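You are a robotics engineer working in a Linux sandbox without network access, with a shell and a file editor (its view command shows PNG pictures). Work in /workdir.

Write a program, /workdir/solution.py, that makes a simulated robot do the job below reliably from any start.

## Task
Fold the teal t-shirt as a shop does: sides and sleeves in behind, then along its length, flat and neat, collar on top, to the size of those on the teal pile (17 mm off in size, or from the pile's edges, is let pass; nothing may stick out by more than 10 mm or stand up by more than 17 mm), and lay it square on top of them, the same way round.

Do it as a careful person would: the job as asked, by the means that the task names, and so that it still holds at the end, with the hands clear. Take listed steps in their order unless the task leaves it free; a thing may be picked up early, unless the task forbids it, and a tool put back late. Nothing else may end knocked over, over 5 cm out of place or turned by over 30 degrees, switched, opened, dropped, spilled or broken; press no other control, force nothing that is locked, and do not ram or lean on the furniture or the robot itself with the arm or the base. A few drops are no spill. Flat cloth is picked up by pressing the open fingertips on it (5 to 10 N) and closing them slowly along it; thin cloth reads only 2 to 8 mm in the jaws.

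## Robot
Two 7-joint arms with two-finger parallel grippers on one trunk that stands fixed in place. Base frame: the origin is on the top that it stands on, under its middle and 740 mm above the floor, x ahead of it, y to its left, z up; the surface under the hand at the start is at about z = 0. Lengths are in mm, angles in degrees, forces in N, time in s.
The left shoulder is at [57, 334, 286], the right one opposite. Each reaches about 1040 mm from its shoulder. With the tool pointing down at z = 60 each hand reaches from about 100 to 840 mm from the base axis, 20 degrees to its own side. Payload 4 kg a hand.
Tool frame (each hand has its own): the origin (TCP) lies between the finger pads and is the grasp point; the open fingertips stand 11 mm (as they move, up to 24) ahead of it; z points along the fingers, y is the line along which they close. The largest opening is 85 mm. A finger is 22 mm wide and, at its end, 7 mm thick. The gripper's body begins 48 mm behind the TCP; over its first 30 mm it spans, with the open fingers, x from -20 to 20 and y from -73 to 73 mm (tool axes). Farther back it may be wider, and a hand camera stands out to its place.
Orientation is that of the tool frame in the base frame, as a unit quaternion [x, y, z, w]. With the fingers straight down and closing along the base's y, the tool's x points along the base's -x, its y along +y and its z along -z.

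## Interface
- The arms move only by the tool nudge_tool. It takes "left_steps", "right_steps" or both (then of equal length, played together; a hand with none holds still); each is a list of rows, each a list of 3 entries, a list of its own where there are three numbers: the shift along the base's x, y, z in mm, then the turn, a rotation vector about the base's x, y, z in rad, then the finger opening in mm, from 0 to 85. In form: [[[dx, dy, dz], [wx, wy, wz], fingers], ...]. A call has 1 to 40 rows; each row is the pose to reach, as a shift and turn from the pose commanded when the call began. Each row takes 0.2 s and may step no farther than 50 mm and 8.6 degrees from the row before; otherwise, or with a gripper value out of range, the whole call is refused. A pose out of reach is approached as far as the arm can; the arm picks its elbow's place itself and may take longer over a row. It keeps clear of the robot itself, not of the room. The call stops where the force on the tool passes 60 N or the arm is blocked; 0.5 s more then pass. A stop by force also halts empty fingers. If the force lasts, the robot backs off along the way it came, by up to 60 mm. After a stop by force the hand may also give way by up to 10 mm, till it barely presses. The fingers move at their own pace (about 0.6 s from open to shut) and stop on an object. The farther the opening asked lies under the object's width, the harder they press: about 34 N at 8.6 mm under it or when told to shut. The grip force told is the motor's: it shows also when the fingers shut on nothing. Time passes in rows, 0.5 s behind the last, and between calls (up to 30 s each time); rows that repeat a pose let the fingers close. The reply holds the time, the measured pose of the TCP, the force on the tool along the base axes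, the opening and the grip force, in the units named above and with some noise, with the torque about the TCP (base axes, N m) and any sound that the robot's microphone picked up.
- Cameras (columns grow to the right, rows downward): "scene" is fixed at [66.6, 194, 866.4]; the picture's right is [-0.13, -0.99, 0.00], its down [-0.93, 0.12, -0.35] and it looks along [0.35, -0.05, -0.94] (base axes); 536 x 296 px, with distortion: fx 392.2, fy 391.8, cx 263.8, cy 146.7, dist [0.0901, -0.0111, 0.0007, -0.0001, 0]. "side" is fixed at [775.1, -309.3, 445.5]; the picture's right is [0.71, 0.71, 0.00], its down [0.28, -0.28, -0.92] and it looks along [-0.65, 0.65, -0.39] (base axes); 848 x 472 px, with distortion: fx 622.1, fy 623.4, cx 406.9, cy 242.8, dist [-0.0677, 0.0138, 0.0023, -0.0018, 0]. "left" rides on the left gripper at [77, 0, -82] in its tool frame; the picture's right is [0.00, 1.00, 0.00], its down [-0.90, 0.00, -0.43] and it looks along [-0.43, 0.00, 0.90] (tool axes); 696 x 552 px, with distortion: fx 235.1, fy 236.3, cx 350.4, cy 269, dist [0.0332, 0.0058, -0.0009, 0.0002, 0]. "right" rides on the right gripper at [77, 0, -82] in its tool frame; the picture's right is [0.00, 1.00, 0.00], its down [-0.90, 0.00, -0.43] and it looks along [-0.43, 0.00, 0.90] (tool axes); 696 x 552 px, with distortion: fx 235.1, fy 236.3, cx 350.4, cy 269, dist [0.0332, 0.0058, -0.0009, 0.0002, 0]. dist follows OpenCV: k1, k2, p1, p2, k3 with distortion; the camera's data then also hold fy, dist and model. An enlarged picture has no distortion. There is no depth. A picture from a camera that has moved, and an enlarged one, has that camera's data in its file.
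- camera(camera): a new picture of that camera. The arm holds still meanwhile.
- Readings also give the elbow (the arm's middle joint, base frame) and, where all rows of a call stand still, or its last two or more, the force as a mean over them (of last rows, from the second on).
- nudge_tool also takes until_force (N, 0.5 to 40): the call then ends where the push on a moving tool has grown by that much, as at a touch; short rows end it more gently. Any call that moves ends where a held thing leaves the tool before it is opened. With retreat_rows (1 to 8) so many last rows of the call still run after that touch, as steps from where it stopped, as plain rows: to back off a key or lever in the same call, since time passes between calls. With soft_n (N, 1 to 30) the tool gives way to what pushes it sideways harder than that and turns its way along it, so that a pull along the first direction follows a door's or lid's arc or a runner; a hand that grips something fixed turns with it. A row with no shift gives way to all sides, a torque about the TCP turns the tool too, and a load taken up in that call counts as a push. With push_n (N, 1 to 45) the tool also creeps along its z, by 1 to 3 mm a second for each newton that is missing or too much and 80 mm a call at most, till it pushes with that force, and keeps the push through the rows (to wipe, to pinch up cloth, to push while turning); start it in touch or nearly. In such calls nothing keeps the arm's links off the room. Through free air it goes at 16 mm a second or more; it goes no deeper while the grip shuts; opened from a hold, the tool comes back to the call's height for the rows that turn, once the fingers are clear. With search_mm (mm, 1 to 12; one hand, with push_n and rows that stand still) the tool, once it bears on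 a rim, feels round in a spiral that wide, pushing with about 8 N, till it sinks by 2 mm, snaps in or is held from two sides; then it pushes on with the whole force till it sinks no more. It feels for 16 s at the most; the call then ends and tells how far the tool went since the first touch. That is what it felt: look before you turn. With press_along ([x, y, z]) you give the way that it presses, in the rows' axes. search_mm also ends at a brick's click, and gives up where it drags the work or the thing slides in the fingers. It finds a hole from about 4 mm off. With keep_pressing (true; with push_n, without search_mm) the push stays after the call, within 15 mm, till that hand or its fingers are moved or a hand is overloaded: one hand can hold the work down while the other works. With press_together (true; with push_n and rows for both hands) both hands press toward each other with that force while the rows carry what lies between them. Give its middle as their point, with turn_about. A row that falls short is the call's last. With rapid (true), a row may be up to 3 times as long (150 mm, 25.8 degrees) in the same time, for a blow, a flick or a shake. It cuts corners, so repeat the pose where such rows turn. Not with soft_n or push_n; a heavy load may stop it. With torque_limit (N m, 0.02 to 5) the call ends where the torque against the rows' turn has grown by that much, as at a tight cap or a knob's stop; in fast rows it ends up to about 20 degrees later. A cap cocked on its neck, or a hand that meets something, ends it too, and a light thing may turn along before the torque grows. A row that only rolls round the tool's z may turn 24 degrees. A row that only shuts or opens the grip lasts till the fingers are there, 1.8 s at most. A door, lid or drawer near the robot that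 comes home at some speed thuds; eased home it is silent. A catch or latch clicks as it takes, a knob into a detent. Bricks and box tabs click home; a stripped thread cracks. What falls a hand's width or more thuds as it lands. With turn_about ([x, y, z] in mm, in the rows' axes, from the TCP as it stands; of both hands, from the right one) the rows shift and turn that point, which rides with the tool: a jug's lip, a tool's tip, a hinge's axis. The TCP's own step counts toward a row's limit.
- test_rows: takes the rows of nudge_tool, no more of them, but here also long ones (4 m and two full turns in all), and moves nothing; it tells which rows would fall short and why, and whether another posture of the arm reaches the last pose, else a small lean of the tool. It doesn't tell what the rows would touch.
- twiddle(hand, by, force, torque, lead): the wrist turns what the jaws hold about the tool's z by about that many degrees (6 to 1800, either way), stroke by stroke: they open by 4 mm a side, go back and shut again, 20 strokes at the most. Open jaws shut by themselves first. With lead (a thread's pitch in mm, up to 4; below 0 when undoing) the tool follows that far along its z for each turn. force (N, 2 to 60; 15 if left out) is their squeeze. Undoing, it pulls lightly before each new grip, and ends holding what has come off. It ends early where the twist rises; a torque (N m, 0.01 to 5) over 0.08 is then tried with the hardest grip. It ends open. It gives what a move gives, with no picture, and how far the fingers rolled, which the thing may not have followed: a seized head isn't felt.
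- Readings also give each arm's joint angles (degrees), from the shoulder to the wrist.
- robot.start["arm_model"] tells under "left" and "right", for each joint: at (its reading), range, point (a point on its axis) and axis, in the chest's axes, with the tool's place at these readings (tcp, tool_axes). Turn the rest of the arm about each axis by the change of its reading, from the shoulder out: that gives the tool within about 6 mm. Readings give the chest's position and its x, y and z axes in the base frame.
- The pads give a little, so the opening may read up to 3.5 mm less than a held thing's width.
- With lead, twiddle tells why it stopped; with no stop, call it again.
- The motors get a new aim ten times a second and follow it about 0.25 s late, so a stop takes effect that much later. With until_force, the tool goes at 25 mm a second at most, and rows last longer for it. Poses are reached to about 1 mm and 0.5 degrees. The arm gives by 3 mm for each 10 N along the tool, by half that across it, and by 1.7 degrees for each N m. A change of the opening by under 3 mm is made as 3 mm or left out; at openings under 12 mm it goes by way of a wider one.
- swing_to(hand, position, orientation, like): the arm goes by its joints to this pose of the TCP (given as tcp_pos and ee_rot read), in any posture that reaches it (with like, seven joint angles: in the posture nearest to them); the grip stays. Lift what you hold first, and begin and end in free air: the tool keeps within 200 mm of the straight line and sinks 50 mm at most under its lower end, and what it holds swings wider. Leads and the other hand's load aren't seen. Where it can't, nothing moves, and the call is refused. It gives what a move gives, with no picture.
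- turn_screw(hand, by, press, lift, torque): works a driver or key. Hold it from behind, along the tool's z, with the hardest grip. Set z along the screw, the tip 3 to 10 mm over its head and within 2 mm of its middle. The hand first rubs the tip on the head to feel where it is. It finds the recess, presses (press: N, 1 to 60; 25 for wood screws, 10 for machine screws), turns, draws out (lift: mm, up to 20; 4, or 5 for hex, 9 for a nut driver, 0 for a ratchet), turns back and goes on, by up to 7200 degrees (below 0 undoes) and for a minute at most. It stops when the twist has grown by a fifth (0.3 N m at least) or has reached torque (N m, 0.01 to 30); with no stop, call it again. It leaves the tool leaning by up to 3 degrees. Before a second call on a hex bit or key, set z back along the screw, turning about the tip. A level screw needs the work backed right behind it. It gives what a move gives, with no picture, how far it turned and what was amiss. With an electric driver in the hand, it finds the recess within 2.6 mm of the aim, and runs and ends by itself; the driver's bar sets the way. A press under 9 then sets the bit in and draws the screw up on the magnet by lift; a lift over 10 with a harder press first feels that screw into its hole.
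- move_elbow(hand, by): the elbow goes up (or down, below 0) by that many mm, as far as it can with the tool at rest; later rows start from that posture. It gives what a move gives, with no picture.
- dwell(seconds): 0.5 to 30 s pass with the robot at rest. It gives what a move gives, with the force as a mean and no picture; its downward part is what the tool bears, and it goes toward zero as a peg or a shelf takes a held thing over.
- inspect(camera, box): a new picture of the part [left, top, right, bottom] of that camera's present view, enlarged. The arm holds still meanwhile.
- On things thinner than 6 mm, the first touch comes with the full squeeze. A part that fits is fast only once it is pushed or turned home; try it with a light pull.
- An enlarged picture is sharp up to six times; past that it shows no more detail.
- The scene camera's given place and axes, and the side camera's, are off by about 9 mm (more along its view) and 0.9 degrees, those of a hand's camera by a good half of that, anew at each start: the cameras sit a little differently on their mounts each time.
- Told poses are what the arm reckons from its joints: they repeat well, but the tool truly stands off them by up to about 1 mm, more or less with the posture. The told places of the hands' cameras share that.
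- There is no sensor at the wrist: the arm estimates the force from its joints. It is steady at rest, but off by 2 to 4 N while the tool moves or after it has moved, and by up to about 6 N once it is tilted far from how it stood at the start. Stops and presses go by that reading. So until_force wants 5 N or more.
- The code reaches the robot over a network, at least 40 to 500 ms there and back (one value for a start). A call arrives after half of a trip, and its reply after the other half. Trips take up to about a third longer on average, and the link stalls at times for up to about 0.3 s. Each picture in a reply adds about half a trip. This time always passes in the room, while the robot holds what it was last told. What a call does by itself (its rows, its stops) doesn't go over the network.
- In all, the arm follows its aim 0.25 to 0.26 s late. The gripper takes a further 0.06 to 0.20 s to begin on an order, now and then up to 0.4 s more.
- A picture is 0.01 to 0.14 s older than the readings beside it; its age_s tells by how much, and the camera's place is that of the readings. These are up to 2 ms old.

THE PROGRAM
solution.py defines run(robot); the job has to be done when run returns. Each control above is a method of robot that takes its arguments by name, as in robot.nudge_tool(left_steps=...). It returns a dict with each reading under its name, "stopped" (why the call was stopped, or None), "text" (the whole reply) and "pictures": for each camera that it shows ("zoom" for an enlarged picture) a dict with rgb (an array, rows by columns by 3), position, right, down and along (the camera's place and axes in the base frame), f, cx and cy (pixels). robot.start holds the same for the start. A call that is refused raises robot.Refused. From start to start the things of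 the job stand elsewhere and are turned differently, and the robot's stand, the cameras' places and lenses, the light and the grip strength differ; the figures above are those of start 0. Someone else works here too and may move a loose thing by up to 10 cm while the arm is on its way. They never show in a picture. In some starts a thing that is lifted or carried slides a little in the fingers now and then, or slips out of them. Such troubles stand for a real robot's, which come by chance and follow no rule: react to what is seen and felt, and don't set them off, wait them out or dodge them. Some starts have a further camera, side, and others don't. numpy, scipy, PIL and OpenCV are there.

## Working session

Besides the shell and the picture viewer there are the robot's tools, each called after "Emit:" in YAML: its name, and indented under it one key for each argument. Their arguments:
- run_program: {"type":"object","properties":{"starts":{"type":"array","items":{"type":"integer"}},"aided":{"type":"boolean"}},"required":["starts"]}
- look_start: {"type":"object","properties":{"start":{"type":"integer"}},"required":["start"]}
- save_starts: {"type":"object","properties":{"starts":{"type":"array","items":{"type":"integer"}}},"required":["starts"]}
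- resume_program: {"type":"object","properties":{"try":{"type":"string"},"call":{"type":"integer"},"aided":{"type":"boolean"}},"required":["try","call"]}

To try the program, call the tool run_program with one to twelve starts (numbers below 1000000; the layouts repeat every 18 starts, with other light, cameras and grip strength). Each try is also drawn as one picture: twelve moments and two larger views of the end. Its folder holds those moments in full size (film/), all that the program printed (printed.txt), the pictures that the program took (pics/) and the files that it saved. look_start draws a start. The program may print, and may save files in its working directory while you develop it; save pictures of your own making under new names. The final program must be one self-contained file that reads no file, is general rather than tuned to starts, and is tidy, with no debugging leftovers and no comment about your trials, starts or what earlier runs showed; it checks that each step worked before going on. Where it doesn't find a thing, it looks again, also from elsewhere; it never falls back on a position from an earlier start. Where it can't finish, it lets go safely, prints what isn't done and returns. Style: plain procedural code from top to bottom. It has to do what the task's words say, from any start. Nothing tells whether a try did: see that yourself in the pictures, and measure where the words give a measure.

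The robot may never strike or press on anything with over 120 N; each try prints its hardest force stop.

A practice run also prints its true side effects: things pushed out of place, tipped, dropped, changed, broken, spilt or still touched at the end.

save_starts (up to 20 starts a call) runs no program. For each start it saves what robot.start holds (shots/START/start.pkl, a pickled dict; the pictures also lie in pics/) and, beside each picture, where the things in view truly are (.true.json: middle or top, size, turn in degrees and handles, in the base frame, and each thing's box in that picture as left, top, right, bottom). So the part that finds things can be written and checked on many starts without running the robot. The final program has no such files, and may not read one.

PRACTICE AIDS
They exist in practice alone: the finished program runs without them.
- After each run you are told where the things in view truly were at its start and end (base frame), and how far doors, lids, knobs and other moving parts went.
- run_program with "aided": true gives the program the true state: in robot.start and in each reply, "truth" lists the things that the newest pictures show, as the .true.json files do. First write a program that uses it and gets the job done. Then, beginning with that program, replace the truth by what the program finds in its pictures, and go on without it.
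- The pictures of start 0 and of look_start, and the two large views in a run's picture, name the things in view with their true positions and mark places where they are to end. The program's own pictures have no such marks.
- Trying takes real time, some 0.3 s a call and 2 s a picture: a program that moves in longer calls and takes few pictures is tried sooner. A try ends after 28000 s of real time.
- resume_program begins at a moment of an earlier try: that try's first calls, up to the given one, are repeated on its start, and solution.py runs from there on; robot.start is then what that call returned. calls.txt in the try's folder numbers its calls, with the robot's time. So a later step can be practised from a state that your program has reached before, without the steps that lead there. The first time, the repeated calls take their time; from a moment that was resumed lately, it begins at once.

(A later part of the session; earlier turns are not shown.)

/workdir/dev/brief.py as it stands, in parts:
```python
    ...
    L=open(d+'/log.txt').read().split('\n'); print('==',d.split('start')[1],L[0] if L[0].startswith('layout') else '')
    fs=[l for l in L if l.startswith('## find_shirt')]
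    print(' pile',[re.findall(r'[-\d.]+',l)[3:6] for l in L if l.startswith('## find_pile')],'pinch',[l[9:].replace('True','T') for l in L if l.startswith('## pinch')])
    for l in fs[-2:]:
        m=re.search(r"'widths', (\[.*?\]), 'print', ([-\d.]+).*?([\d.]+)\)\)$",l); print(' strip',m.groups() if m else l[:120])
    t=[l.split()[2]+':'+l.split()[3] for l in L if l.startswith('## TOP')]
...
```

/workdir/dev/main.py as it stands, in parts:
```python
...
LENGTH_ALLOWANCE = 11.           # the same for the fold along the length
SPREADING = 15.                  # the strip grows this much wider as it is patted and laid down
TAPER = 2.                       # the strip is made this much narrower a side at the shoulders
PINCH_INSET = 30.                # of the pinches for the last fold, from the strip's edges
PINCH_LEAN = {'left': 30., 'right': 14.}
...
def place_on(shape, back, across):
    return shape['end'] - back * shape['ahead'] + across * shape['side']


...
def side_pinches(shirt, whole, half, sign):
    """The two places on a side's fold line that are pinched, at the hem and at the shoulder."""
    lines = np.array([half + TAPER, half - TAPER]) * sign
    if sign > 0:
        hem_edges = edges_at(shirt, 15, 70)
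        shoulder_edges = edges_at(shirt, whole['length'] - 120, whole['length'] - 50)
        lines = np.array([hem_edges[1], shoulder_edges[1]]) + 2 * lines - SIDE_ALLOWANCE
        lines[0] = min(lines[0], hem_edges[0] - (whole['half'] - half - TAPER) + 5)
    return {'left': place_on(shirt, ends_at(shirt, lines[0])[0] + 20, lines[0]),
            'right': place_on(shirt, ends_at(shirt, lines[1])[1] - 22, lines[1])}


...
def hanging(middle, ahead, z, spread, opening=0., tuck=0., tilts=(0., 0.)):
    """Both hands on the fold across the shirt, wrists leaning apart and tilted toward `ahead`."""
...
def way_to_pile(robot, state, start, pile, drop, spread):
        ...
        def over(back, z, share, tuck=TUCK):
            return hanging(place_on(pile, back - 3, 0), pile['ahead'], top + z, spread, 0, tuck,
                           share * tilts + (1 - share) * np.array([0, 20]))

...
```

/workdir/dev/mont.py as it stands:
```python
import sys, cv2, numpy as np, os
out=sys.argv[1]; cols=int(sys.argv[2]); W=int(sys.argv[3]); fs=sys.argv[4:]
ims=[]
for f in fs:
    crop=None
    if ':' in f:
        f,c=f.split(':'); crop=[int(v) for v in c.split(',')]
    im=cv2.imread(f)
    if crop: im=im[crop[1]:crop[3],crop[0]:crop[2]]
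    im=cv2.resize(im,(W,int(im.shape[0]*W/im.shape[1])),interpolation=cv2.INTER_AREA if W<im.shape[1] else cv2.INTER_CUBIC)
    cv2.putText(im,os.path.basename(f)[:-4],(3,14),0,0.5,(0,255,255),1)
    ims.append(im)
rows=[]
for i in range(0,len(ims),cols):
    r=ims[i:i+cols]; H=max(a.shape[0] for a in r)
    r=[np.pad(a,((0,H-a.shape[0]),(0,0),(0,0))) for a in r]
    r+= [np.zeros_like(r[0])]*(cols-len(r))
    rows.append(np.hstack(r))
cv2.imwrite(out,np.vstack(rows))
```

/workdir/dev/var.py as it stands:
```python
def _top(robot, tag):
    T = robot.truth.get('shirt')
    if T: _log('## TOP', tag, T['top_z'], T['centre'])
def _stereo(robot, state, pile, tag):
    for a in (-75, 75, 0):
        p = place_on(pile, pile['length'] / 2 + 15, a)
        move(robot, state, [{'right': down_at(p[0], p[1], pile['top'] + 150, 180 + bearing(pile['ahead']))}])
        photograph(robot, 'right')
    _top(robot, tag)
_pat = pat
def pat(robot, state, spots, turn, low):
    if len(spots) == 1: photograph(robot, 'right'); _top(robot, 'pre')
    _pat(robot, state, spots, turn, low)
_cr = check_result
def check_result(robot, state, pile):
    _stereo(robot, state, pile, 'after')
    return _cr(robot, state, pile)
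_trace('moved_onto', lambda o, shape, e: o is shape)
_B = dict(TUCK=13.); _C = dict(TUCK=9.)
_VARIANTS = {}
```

View /tmp/b.png

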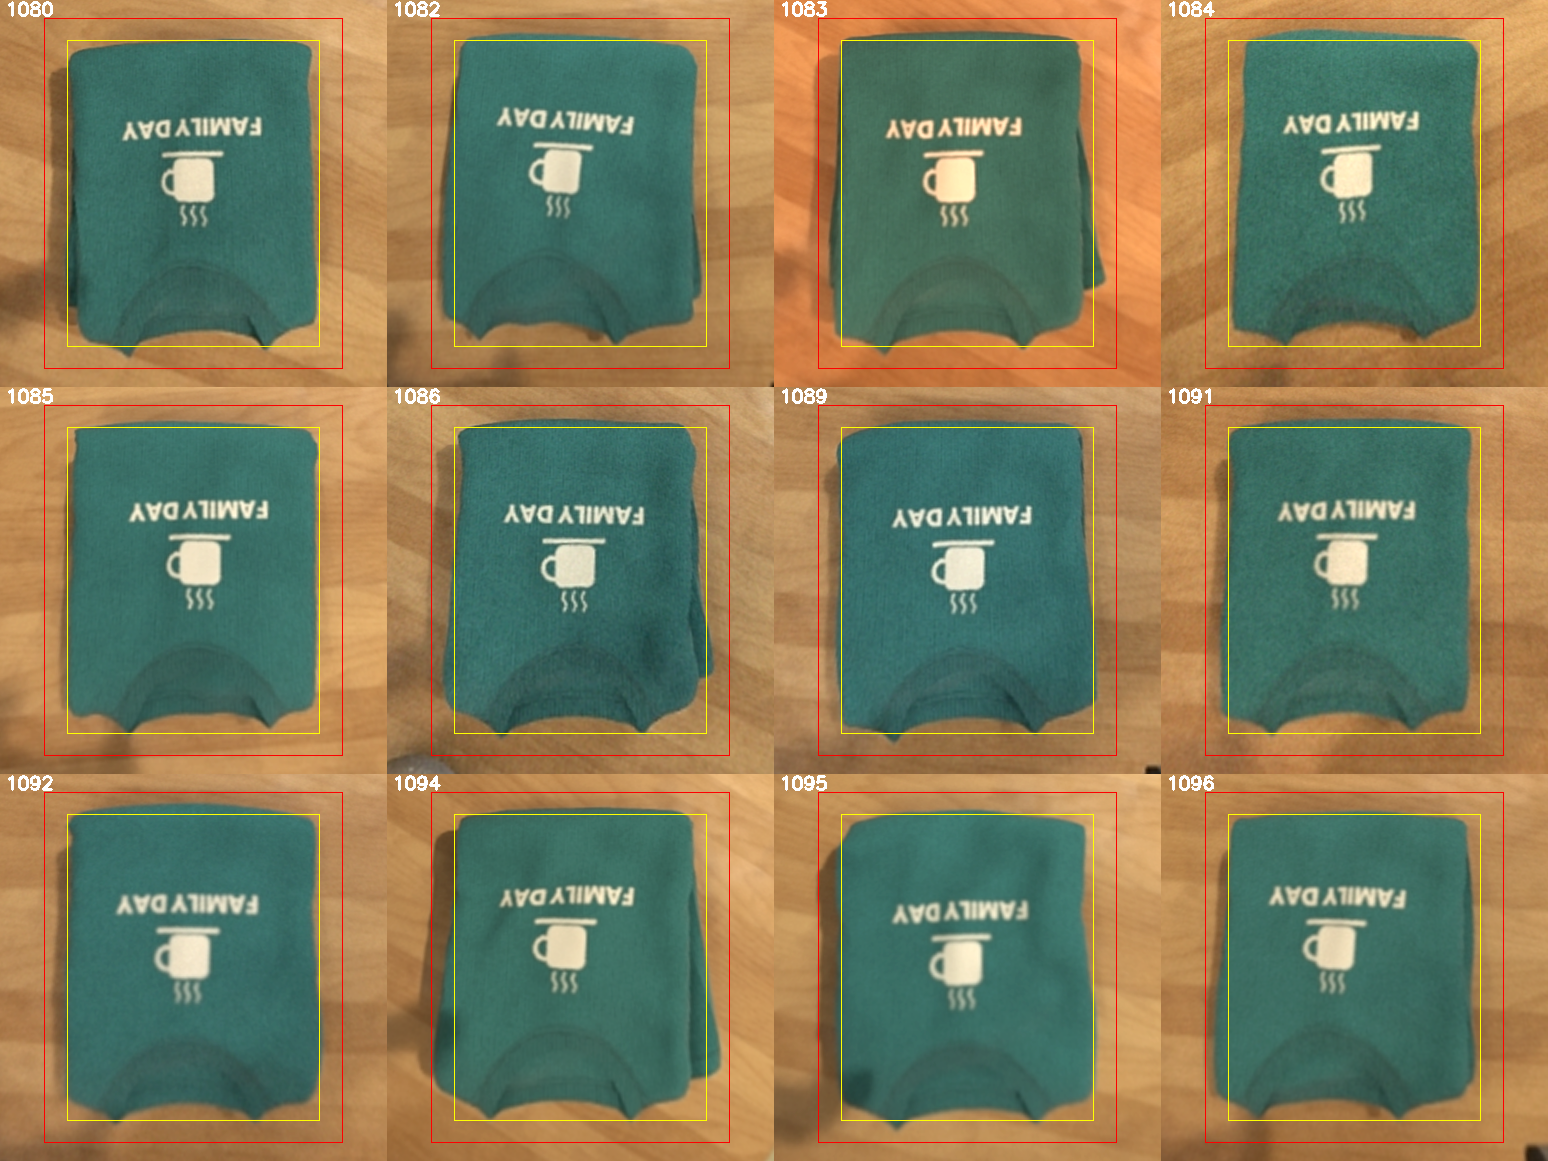

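```bash
cd /workdir && python - <<'E'
import cv2,numpy as np
a=cv2.imread('/tmp/a.png'); w=a.shape[1]//2
cv2.imwrite('/tmp/a2.png',np.vstack([a[:,:w],a[:,w:]]))
E
```

```text
(no output)
```

View /tmp/a2.png

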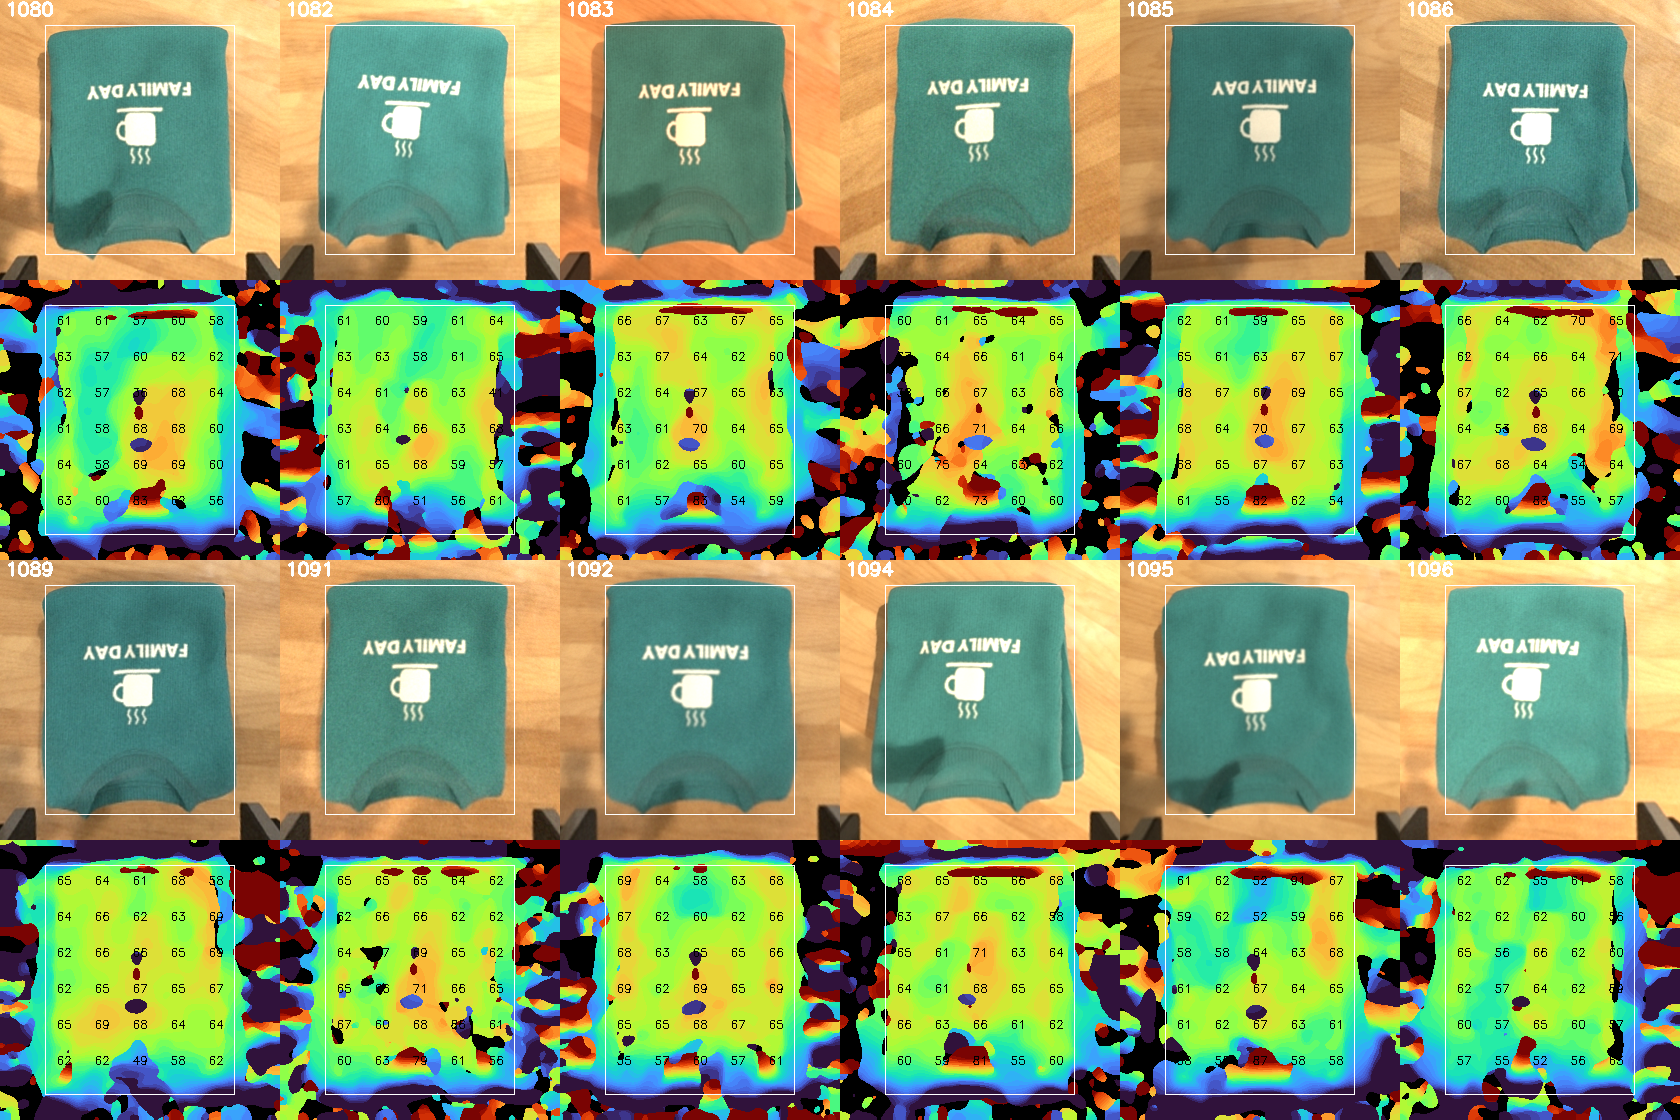

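```bash
cd /workdir && for d in runs/013_start*; do echo "== $d"; grep -E '^## (find_shirt|find_pile)' $d/log.txt | sed -e "s/'widths'/w/; s/'print'/p/; s/## find_//" | cut -c1-130 | tail -5; grep -c TEST $d/log.txt; grep '## pinch' $d/log.txt | tail -1; done
```

```text
== runs/013_start1080
shirt ([599.1, 111.7, -1.8, 445.5, 1.0], w, [330.5, 330.5, 391.3], p, -1.0, '')
shirt ([597.4, 54.1, -0.8, 440.2, 1.0], w, [246.7, 252.3, 279.6], p, -37.6, '')
shirt ([594.6, 43.4, -0.3, 440.4, 1.0], w, [181.1, 178.6, 172.0], p, -1.5, '')
pile ([520.3, -259.5, 20.4, 221.1, 185.3, 35.7, 1.0], '')
shirt ([592.2, 39.9, -0.9, 435.6, 1.0], w, [187.3, 179.4, 177.4], p, -0.0, '')
1
## pinch (True, [8.0, 7.1])
== runs/013_start1082
shirt ([602.2, 41.2, -9.1, 446.7, 1.0], w, [332.0, 332.2, 397.2], p, -1.0, '')
shirt ([596.0, 24.0, -8.5, 441.0, 1.0], w, [250.6, 253.4, 282.3], p, -36.3, '')
shirt ([598.0, 11.7, -8.7, 439.5, 1.0], w, [178.1, 175.9, 172.4], p, 1.6, '')
pile ([446.0, -407.6, -3.6, 221.0, 186.5, 35.6, 1.0], '')
shirt ([596.5, 10.4, -9.0, 438.0, 1.0], w, [183.0, 176.4, 177.0], p, 1.7, '')
1
## pinch (True, [7.6, 7.2])
== runs/013_start1083
shirt ([618.4, 27.2, -1.6, 442.6, 1.0], w, [329.4, 328.7, 383.0], p, -0.9, '')
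shirt ([619.8, 42.2, -0.7, 438.6, 1.0], w, [246.6, 251.9, 272.1], p, -38.4, '')
shirt ([625.3, 25.7, -1.7, 438.7, 1.0], w, [186.9, 172.5, 169.0], p, 3.6, '')
pile ([439.0, -291.1, 28.0, 219.1, 182.3, 38.1, 1.0], '')
shirt ([623.3, 21.9, -2.3, 432.5, 1.0], w, [191.5, 174.8, 174.0], p, 4.0, '')
1
## pinch (True, [7.9, 7.3])
== runs/013_start1084
shirt ([602.1, 33.7, -5.7, 445.2, 1.0], w, [329.5, 331.0, 391.6], p, -0.5, '')
shirt ([597.7, 29.9, -4.5, 439.1, 1.0], w, [261.7, 259.5, 283.6], p, -33.4, '')
shirt ([597.9, 13.9, -4.3, 442.3, 1.0], w, [171.2, 171.9, 169.0], p, 8.4, '')
pile ([412.8, -407.5, -25.4, 222.3, 188.2, 35.4, 1.0], '')
shirt ([593.9, 12.6, -4.8, 436.7, 1.0], w, [179.3, 174.5, 174.1], p, 5.3, '')
1
## pinch (True, [8.0, 7.2])
== runs/013_start1085
shirt ([601.3, 148.3, 1.3, 446.8, 1.0], w, [331.2, 331.8, 396.6], p, -1.3, '')
shirt ([605.3, 70.3, 0.9, 438.7, 1.0], w, [247.2, 251.5, 279.3], p, -37.6, '')
shirt ([610.9, 55.6, 0.8, 439.8, 1.0], w, [186.3, 179.1, 173.3], p, -2.0, '')
pile ([526.9, -301.8, -5.1, 220.8, 185.6, 37.3, 1.0], '')
shirt ([607.1, 52.1, -0.1, 433.7, 1.0], w, [192.4, 181.9, 180.1], p, -3.2, '')
1
## pinch (True, [7.6, 7.6])
== runs/013_start1086
shirt ([604.5, 78.4, 5.8, 447.9, 1.0], w, [331.4, 332.1, 400.8], p, -1.4, '')
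shirt ([602.2, 90.5, 6.8, 442.5, 1.0], w, [251.4, 252.4, 281.0], p, -37.1, '')
shirt ([609.2, 75.5, 5.9, 443.0, 1.0], w, [176.3, 168.9, 168.2], p, -2.1, '')
pile ([410.0, -312.9, 27.7, 221.7, 185.0, 39.0, 1.0], '')
shirt ([604.7, 72.0, 5.5, 436.2, 1.0], w, [183.7, 173.5, 173.1], p, -0.6, '')
4
## pinch (True, [7.9, 7.9])
== runs/013_start1089
shirt ([603.9, 105.9, 2.6, 448.4, 1.0], w, [331.9, 332.7, 402.5], p, -1.2, '')
shirt ([605.2, 88.1, 3.9, 442.3, 1.0], w, [255.2, 254.8, 281.1], p, -37.2, '')
shirt ([604.5, 73.5, 4.0, 441.1, 1.0], w, [188.2, 178.7, 173.7], p, -0.6, '')
pile ([449.3, -378.3, 6.2, 222.8, 187.4, 36.2, 1.0], '')
shirt ([600.8, 69.0, 3.6, 436.5, 1.0], w, [196.5, 179.9, 177.4], p, -1.5, '')
1
## pinch (True, [8.3, 8.3])
== runs/013_start1091
shirt ([601.0, 110.3, 3.4, 445.4, 1.0], w, [331.2, 330.9, 393.4], p, -0.1, '')
shirt ([598.8, 91.7, 4.3, 441.2, 1.0], w, [252.5, 252.9, 281.6], p, -38.0, '')
shirt ([600.6, 78.9, 5.2, 441.7, 1.0], w, [177.9, 176.0, 175.6], p, 1.3, '')
pile ([453.4, -340.2, 4.5, 221.6, 185.8, 37.5, 1.0], '')
shirt ([598.8, 76.6, 4.8, 437.1, 1.0], w, [181.0, 177.3, 179.4], p, 2.3, '')
1
## pinch (True, [8.4, 8.4])
== runs/013_start1092
shirt ([585.9, 125.5, 6.9, 445.9, 1.0], w, [332.3, 332.1, 396.2], p, -1.2, '')
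shirt ([591.3, 111.9, 7.2, 439.3, 1.0], w, [247.2, 252.7, 281.3], p, -35.5, '')
shirt ([589.5, 98.9, 6.9, 439.6, 1.0], w, [184.3, 177.1, 173.8], p, 1.4, '')
pile ([450.0, -385.3, 2.6, 220.2, 185.5, 38.8, 1.0], '')
shirt ([584.9, 96.5, 7.2, 430.3, 1.0], w, [194.5, 184.3, 178.8], p, 2.9, '')
1
## pinch (True, [8.2, 8.5])
== runs/013_start1094
shirt ([600.4, 82.6, 2.8, 445.9, 1.0], w, [330.8, 331.2, 396.3], p, -0.2, '')
shirt ([597.8, 87.0, 3.7, 441.0, 1.0], w, [254.8, 254.1, 276.9], p, -39.0, '')
shirt ([597.0, 68.5, 2.9, 442.1, 1.0], w, [187.1, 172.7, 171.4], p, 3.7, '')
pile ([469.8, -340.8, 32.5, 220.7, 184.6, 38.0, 1.0], '')
shirt ([592.9, 63.0, 2.1, 434.8, 1.0], w, [192.4, 175.7, 178.1], p, 4.4, '')
1
## pinch (True, [7.7, 7.7])
== runs/013_start1095
shirt ([615.4, 102.6, 1.9, 443.8, 1.0], w, [330.1, 329.9, 387.4], p, -0.7, '')
shirt ([612.6, 79.9, 3.0, 439.7, 1.0], w, [250.0, 250.7, 276.8], p, -36.4, '')
shirt ([610.4, 62.7, 2.5, 436.7, 1.0], w, [188.3, 181.1, 169.4], p, -0.4, '')
pile ([494.7, -310.4, 14.9, 220.9, 186.2, 35.4, 1.0], '')
shirt ([604.9, 59.2, 2.0, 429.9, 1.0], w, [199.4, 184.4, 174.3], p, -2.2, '')
1
## pinch (True, [6.8, 8.0])
== runs/013_start1096
shirt ([608.5, 73.1, 2.3, 444.2, 1.0], w, [329.5, 329.5, 387.2], p, -1.4, '')
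shirt ([609.3, 81.9, 3.3, 438.5, 1.0], w, [250.8, 251.8, 277.6], p, -37.0, '')
shirt ([614.2, 62.3, 1.9, 440.1, 1.0], w, [184.3, 174.8, 171.4], p, 3.8, '')
pile ([444.5, -399.1, 6.0, 220.7, 185.1, 35.8, 1.0], '')
shirt ([610.0, 58.7, 1.7, 434.0, 1.0], w, [190.6, 175.4, 175.0], p, 4.2, '')
1
## pinch (True, [8.8, 7.6])
```

```bash
cd /workdir && tail -42 runs/013_start1094/log.txt | cut -c1-170; cat dev/strip_view.py; ls runs/013_start1094 runs/013_start1094/pics/*.png
```

```text
57 nudge t=142.5 | l 430,200,353.7 Fz-1.3 gap 84.8/0 | r 370,-404,314.1 Fz-2.7 gap 85.1/0  
58 camera {'camera': 'right'}
## find_pile ([469.8, -340.8, 32.5, 220.7, 184.6, 38.0, 1.0], '')
59 nudge t=145.7 | l 401,57,409.1 Fz-1.6 gap 84.8/0 | r 340,-330,283.5 Fz-0.8 gap 85.1/0  
60 camera {'camera': 'left'}
## find_shirt ([592.9, 63.0, 2.1, 434.8, 1.0], 'widths', [192.4, 175.7, 178.1], 'print', 4.4, '')
61 nudge t=150.9 | l 388,128,86.6 Fz-2.6 gap 62.7/0 | r 392,-6,86.6 Fz0.1 gap 62.4/0  
62 TEST ['every row is in reach']
63 camera {'camera': 'left'}
64 camera {'camera': 'right'}
## still_there True
65 nudge t=154.3 | l 387,126,38.6 Fz-1.1 gap 62.7/0 | r 392,-7,37.1 Fz-1.3 gap 62.4/0  
66 nudge t=155.7 | l 387,128,25.1 Fz2.8 gap 63.2/1 | r 393,-7,25.1 Fz3.6 gap 62.4/0  
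67 nudge t=158.7 | l 390,127,30.1 Fz9.3 gap 7.7/20 | r 393,-6,29.5 Fz8.8 gap 7.7/19  
## pinch (True, [7.7, 7.7])
68 nudge t=161.3 | l 384,130,293.8 Fz-2.5 gap 6.7/18 | r 392,-12,293.8 Fz-3.5 gap 7.7/18  
69 nudge t=166.0 | l 238,-403,316.1 Fz-0.8 gap 6.7/18 | r 316,-519,315.5 Fz-2.0 gap 7.2/18  
70 camera {'camera': 'left'}
## moved_onto True
71 nudge t=168.9 | l 235,-404,237.7 Fz-1.1 gap 6.7/18 | r 316,-519,237.2 Fz-1.3 gap 7.2/17  
72 nudge t=171.6 | l 410,-293,86.5 Fz-1.0 gap 6.7/18 | r 492,-405,86.1 Fz-1.1 gap 7.2/17  
73 nudge t=173.4 | l 419,-287,127.8 Fz-1.4 gap 43.5/0 | r 500,-400,126.2 Fz-2.7 gap 44.0/0  
74 nudge t=175.5 | l 371,-260,228.6 Fz-1.4 gap 43.5/0 | r 499,-460,227.4 Fz-2.0 gap 44.0/0  
75 nudge t=179.5 | l 430,100,324.4 Fz0.1 gap 85.1/0 | r 381,-398,293.5 Fz0.3 gap 84.8/0  
76 camera {'camera': 'right'}
77 nudge t=182.0 | l 430,100,324.5 Fz-0.1 gap 85.1/0 | r 282,-375,119.2 Fz-2.8 gap 0.0/17  
78 nudge t=187.4 | l 430,100,324.3 Fz-0.1 gap 85.1/0 | r 305,-362,119.3 Fz-1.9 gap 0.0/17  
79 nudge t=192.0 | l 430,100,324.4 Fz-0.2 gap 85.1/0 | r 432,-455,79.9 Fz-0.4 gap 0.0/17  
80 nudge t=197.2 | l 430,100,324.4 Fz-0.2 gap 85.1/0 | r 455,-442,79.5 Fz-0.1 gap 0.0/17  
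81 nudge t=202.0 | l 430,100,324.3 Fz-0.1 gap 85.1/0 | r 421,-286,119.9 Fz-2.9 gap 0.0/17  
82 nudge t=210.2 | l 430,100,324.5 Fz-0.4 gap 85.1/0 | r 431,-403,79.5 Fz-0.2 gap 0.0/16  
83 nudge t=218.2 | l 430,100,324.3 Fz-1.0 gap 85.1/0 | r 331,-399,119.3 Fz-0.9 gap 0.0/17  
84 nudge t=219.6 | l 430,100,324.3 Fz-1.0 gap 85.1/0 | r 330,-400,179.0 Fz-0.5 gap 0.0/17  
85 nudge t=221.0 | l 430,100,324.4 Fz-1.0 gap 85.1/0 | r 404,-472,212.0 Fz-2.0 gap 85.1/0  
86 camera {'camera': 'right'}
87 nudge t=223.1 | l 430,100,324.2 Fz-1.0 gap 85.1/0 | r 323,-344,212.2 Fz-1.0 gap 85.1/0  
88 camera {'camera': 'right'}
89 nudge t=224.9 | l 430,100,324.5 Fz-1.0 gap 85.1/0 | r 365,-409,212.1 Fz-0.2 gap 85.1/0  
90 camera {'camera': 'right'}
91 nudge t=226.6 | l 430,100,324.3 Fz-1.1 gap 85.1/0 | r 380,-397,292.2 Fz-1.0 gap 85.1/0  
92 camera {'camera': 'right'}
## check_result ["its width is +29 mm off the pile's"]
import sys,glob,pickle; sys.path.insert(0,'dev')
from vis import load
from main import *
ims=[]
for d in sorted(glob.glob('runs/%s_start*'%sys.argv[1])):
    s=d.split('start')[1]
    mounts,pile=pickle.load(open(d+'/state.pkl','rb'))
    p=load(sorted(glob.glob(d+'/pics/*left.png'))[-3])
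    th=max(teal_things(p,mounts['left'],FOLD_Z),key=lambda t:t['area']); st=measure(th,th['middle']-th['print'],.85)
    B,A=np.meshgrid(np.arange(-15,460,1.),np.arange(125,-125,-1.),indexing='ij')
    P=st['end']-B[...,None]*st['ahead']+A[...,None]*st['side']
    im=cv2.remap(np.clip(top_view(p,mounts['left'],FOLD_Z)*1.4,0,255).astype(np.uint8)[:,:,::-1],(P[...,1]-AREA[2]).astype(np.float32),(P[...,0]-AREA[0]).astype(np.float32),cv2.INTER_LINEAR).copy()
    line=st['length']-pile['length']-LENGTH_ALLOWANCE
    for b,a in zip(st['back'],st['across']):
        if b<line: im[int(2*line-b+15),int(125-a)]=(0,255,255)
    cv2.putText(im,s,(5,15),0,.6,(255,255,255),2); ims.append(im)
    print(s,*[np.round(edges_at(st,b,b+20)).astype(int) for b in (5,50,120,190,260,330,380)])
while len(ims)%6: ims.append(np.zeros_like(ims[0]))
cv2.imwrite('/tmp/a.png',np.vstack([np.hstack(ims[i:i+6]) for i in range(0,len(ims),6)]))
runs/013_start1094/pics/000_left.png
runs/013_start1094/pics/000_right.png
runs/013_start1094/pics/000_scene.png
runs/013_start1094/pics/000_side.png
runs/013_start1094/pics/006_left.png
runs/013_start1094/pics/009_left.png
runs/013_start1094/pics/010_right.png
runs/013_start1094/pics/012_left.png
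runs/013_start1094/pics/013_right.png
runs/013_start1094/pics/016_right.png
runs/013_start1094/pics/018_right.png
runs/013_start1094/pics/021_right.png
runs/013_start1094/pics/023_left.png
runs/013_start1094/pics/031_left.png
runs/013_start1094/pics/034_left.png
runs/013_start1094/pics/035_right.png
runs/013_start1094/pics/047_left.png
runs/013_start1094/pics/050_left.png
runs/013_start1094/pics/051_right.png
runs/013_start1094/pics/063_left.png
runs/013_start1094/pics/073_right.png
runs/013_start1094/pics/076_right.png
runs/013_start1094/pics/078_left.png
runs/013_start1094/pics/082_left.png
runs/013_start1094/pics/083_right.png
runs/013_start1094/pics/090_left.png
runs/013_start1094/pics/097_right.png
runs/013_start1094/pics/110_right.png
runs/013_start1094/pics/113_right.png
runs/013_start1094/pics/115_right.png
runs/013_start1094/pics/117_right.png

runs/013_start1094:
calls.txt
film
film.png
log.txt
pics
printed.txt
solution.py
state.pkl
```

```bash
cd /workdir && python dev/mont.py /tmp/a.png 3 560 $(for s in 1094 1083 1086 1091 1085 1092; do ls runs/013_start$s/pics/*_left.png | tail -1; done); IDX=-5 python dev/final_view.py /tmp/b.png 013; ls runs/013_start1094/film
```

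```text
00_0s.png
01_18s.png
02_37s.png
03_51s.png
04_69s.png
05_87s.png
06_101s.png
07_134s.png
08_151s.png
09_172s.png
10_210s.png
11_227s.png
```

View /tmp/a.png

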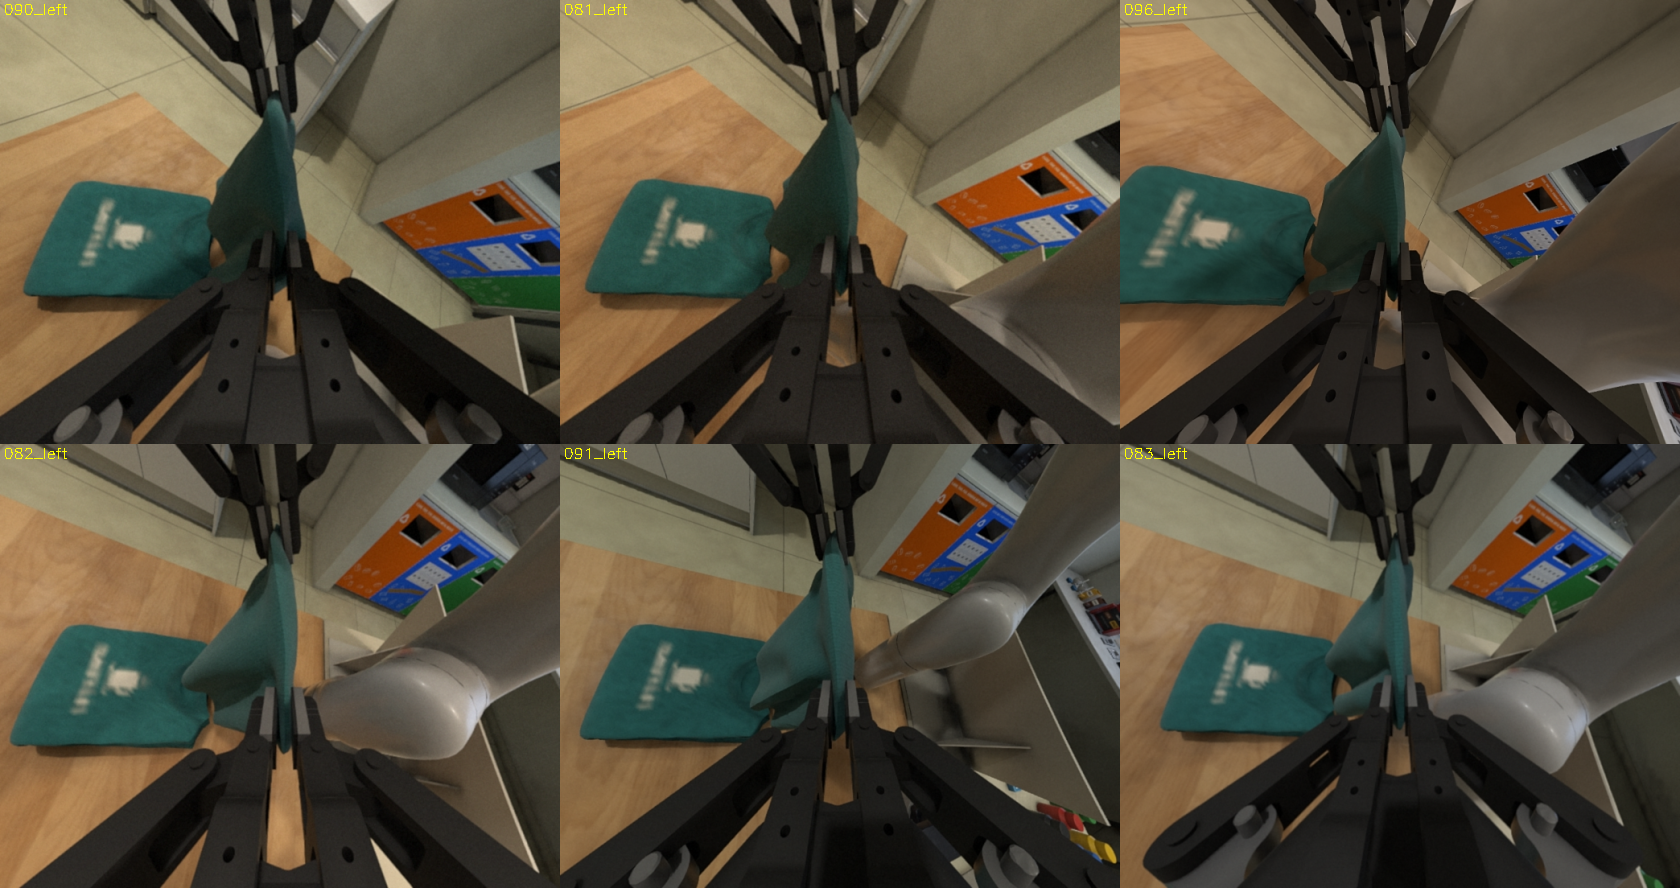

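View /tmp/b.png

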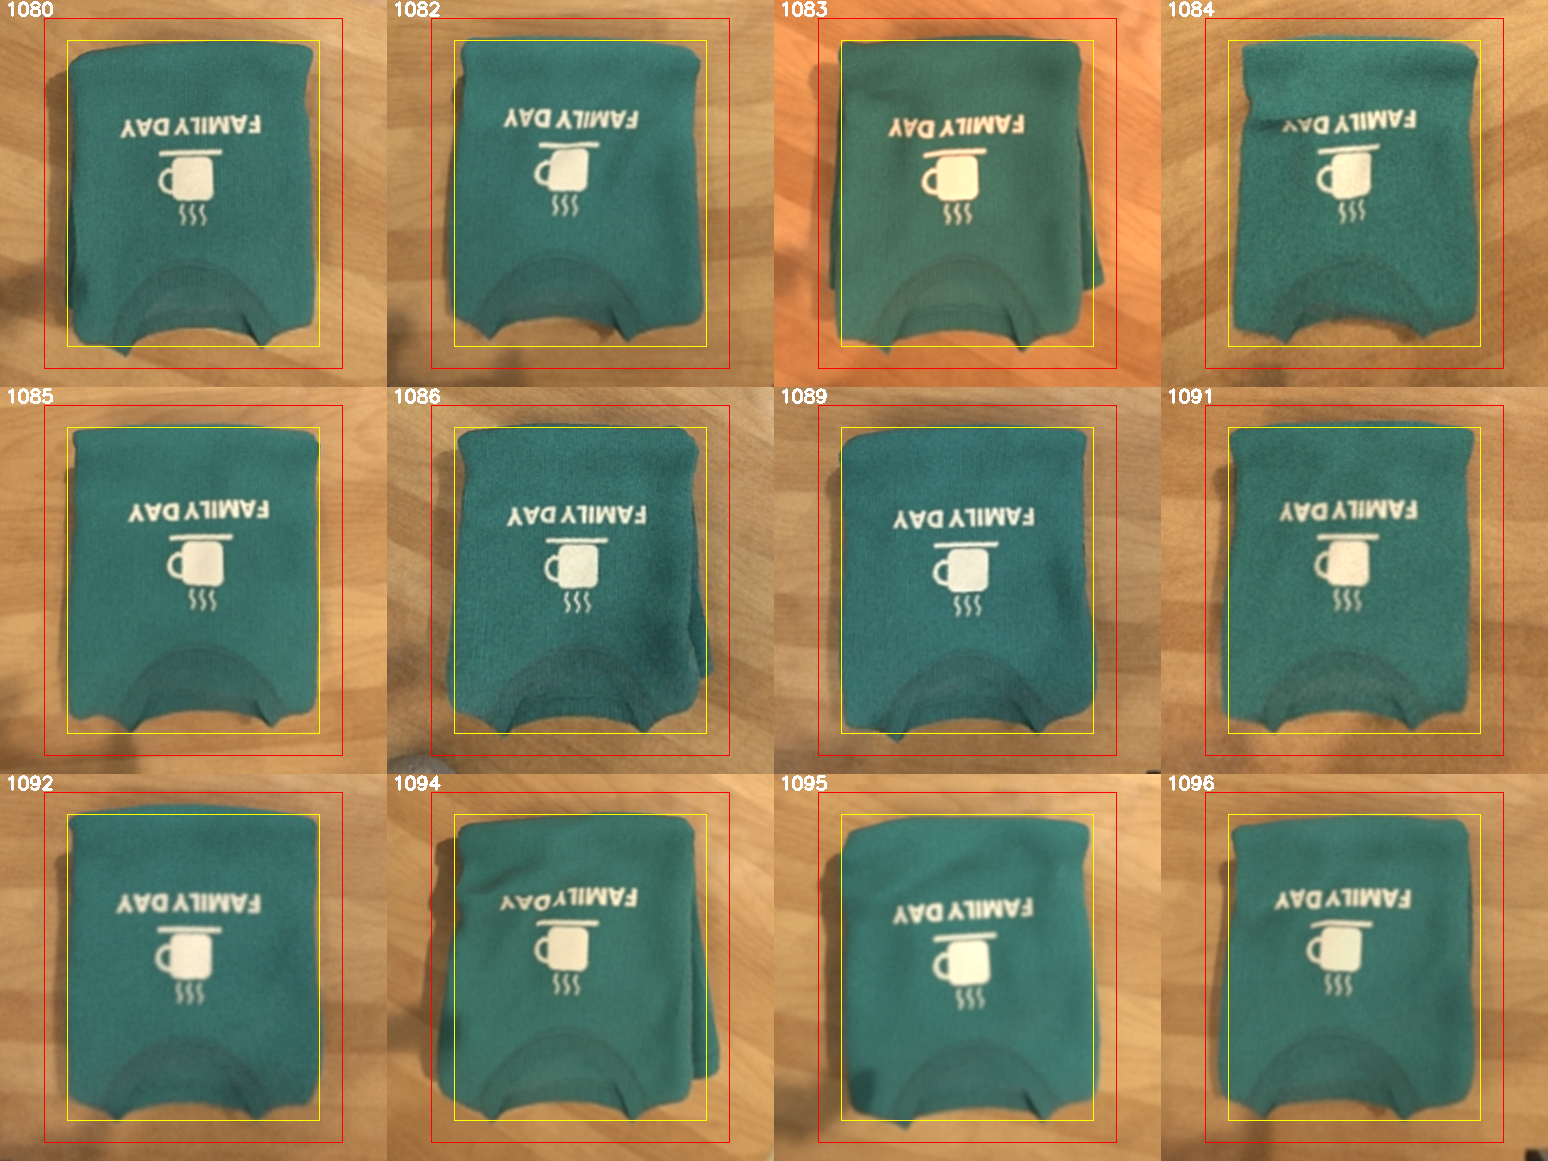

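```bash
cd /workdir && python dev/strip_view.py 013; python dev/strip_view.py 012
```

```text
1080 [ 95 -93] [ 94 -92] [ 92 -91] [ 90 -90] [ 89 -88] [ 90 -87] [ 91 -86]
1082 [ 91 -92] [ 92 -90] [ 89 -90] [ 87 -89] [ 87 -87] [ 89 -87] [ 89 -87]
1083 [ 95 -97] [ 96 -94] [ 90 -92] [ 88 -87] [ 86 -86] [ 87 -87] [ 87 -86]
1084 [ 89 -92] [ 89 -87] [ 90 -85] [ 88 -86] [ 88 -83] [ 91 -83] [ 91 -82]
1085 [ 97 -98] [ 96 -94] [ 94 -94] [ 92 -91] [ 90 -88] [ 92 -88] [ 91 -88]
1086 [ 93 -92] [ 91 -90] [ 90 -89] [ 88 -87] [ 86 -83] [ 88 -84] [ 90 -84]
1089 [100 -97] [ 98 -95] [ 92 -94] [ 90 -90] [ 89 -88] [ 90 -86] [ 92 -86]
1091 [ 91 -90] [ 91 -89] [ 89 -90] [ 88 -89] [ 89 -87] [ 90 -88] [ 91 -88]
1092 [ 99 -97] [ 96 -94] [ 94 -94] [ 92 -94] [ 91 -88] [ 93 -87] [ 93 -85]
1094 [ 97 -97] [ 95 -94] [ 92 -91] [ 90 -86] [ 88 -86] [ 89 -89] [ 89 -89]
1095 [  99 -102] [ 98 -99] [ 93 -94] [ 91 -93] [ 88 -89] [ 85 -90] [ 84 -91]
1096 [ 96 -96] [ 94 -93] [ 91 -91] [ 89 -87] [ 88 -85] [ 89 -88] [ 87 -87]
720 [ 93 -91] [ 92 -89] [ 90 -90] [ 90 -89] [ 91 -86] [ 94 -86] [ 95 -86]
721 [ 95 -94] [ 94 -91] [ 91 -91] [ 91 -88] [ 91 -86] [ 92 -85] [ 92 -87]
723 [ 96 -94] [ 94 -92] [ 92 -92] [ 90 -89] [ 89 -86] [ 90 -87] [ 90 -87]
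724 [ 101 -102] [100 -99] [ 96 -96] [ 92 -94] [ 90 -90] [ 91 -89] [ 89 -89]
725 [ 91 -91] [ 91 -89] [ 91 -90] [ 90 -91] [ 89 -89] [ 92 -89] [ 93 -88]
726 [ 94 -91] [ 92 -90] [ 89 -90] [ 88 -91] [ 89 -88] [ 91 -89] [ 92 -88]
727 [ 99 -97] [ 98 -97] [ 94 -95] [ 93 -92] [ 92 -90] [ 94 -90] [ 91 -91]
728 [ 93 -91] [ 92 -89] [ 88 -89] [ 88 -88] [ 88 -86] [ 92 -86] [ 90 -85]
729 [ 96 -97] [ 94 -94] [ 92 -94] [ 89 -92] [ 89 -91] [ 89 -94] [ 87 -95]
730 [ 92 -90] [ 92 -90] [ 90 -90] [ 90 -89] [ 90 -86] [ 91 -86] [ 90 -85]
733 [ 94 -93] [ 91 -91] [ 90 -90] [ 89 -88] [ 87 -87] [ 88 -88] [ 85 -89]
737 [ 93 -94] [ 91 -91] [ 90 -88] [ 89 -86] [ 87 -84] [ 89 -85] [ 89 -84]
```

```bash
cd /workdir && cp dev/main.py dev/main013.py && python - <<'E'
s=open('dev/main.py').read()
s=s.replace("""SPREADING = 15.                  # the strip grows this much wider as it is patted and laid down
TAPER = 2.                       # the strip is made this much narrower a side at the shoulders
""","""SPREADING = 21.                  # the strip's ends grow this much wider as it is patted and laid down
TAPER = 4.                       # a side is folded this much farther in at the hem, so that the hem stays hidden
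""")
s=s.replace("lines = np.array([half + TAPER, half - TAPER]) * sign","lines = np.array([half - TAPER, half + TAPER]) * sign")
s=s.replace("(whole['half'] - half - TAPER) + 5)","(whole['half'] - half + TAPER) + 5)")
s=s.replace("hanging(place_on(pile, back - 3, 0), pile['ahead']","hanging(place_on(pile, back - 3, -3), pile['ahead']")
open('dev/main.py','w').write(s)
E
diff dev/main013.py dev/main.py; cat dev/main.py dev/wrap.py dev/var.py > solution.py; python -c "import solution"; python -c "print([(s,s%18) for s in range(1440,1476)])"
```

```text
26,27c26,27
< SPREADING = 15.                  # the strip grows this much wider as it is patted and laid down
< TAPER = 2.                       # the strip is made this much narrower a side at the shoulders
---
> SPREADING = 21.                  # the strip's ends grow this much wider as it is patted and laid down
> TAPER = 4.                       # a side is folded this much farther in at the hem, so that the hem stays hidden
443c443
<     lines = np.array([half + TAPER, half - TAPER]) * sign
---
>     lines = np.array([half - TAPER, half + TAPER]) * sign
448c448
<         lines[0] = min(lines[0], hem_edges[0] - (whole['half'] - half - TAPER) + 5)
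---
>         lines[0] = min(lines[0], hem_edges[0] - (whole['half'] - half + TAPER) + 5)
544c544
<             return hanging(place_on(pile, back - 3, 0), pile['ahead'], top + z, spread, 0, tuck,
---
>             return hanging(place_on(pile, back - 3, -3), pile['ahead'], top + z, spread, 0, tuck,
[(1440, 0), (1441, 1), (1442, 2), (1443, 3), (1444, 4), (1445, 5), (1446, 6), (1447, 7), (1448, 8), (1449, 9), (1450, 10), (1451, 11), (1452, 12), (1453, 13), (1454, 14), (1455, 15), (1456, 16), (1457, 17), (1458, 0), (1459, 1), (1460, 2), (1461, 3), (1462, 4), (1463, 5), (1464, 6), (1465, 7), (1466, 8), (1467, 9), (1468, 10), (1469, 11), (1470, 12), (1471, 13), (1472, 14), (1473, 15), (1474, 16), (1475, 17)]
```

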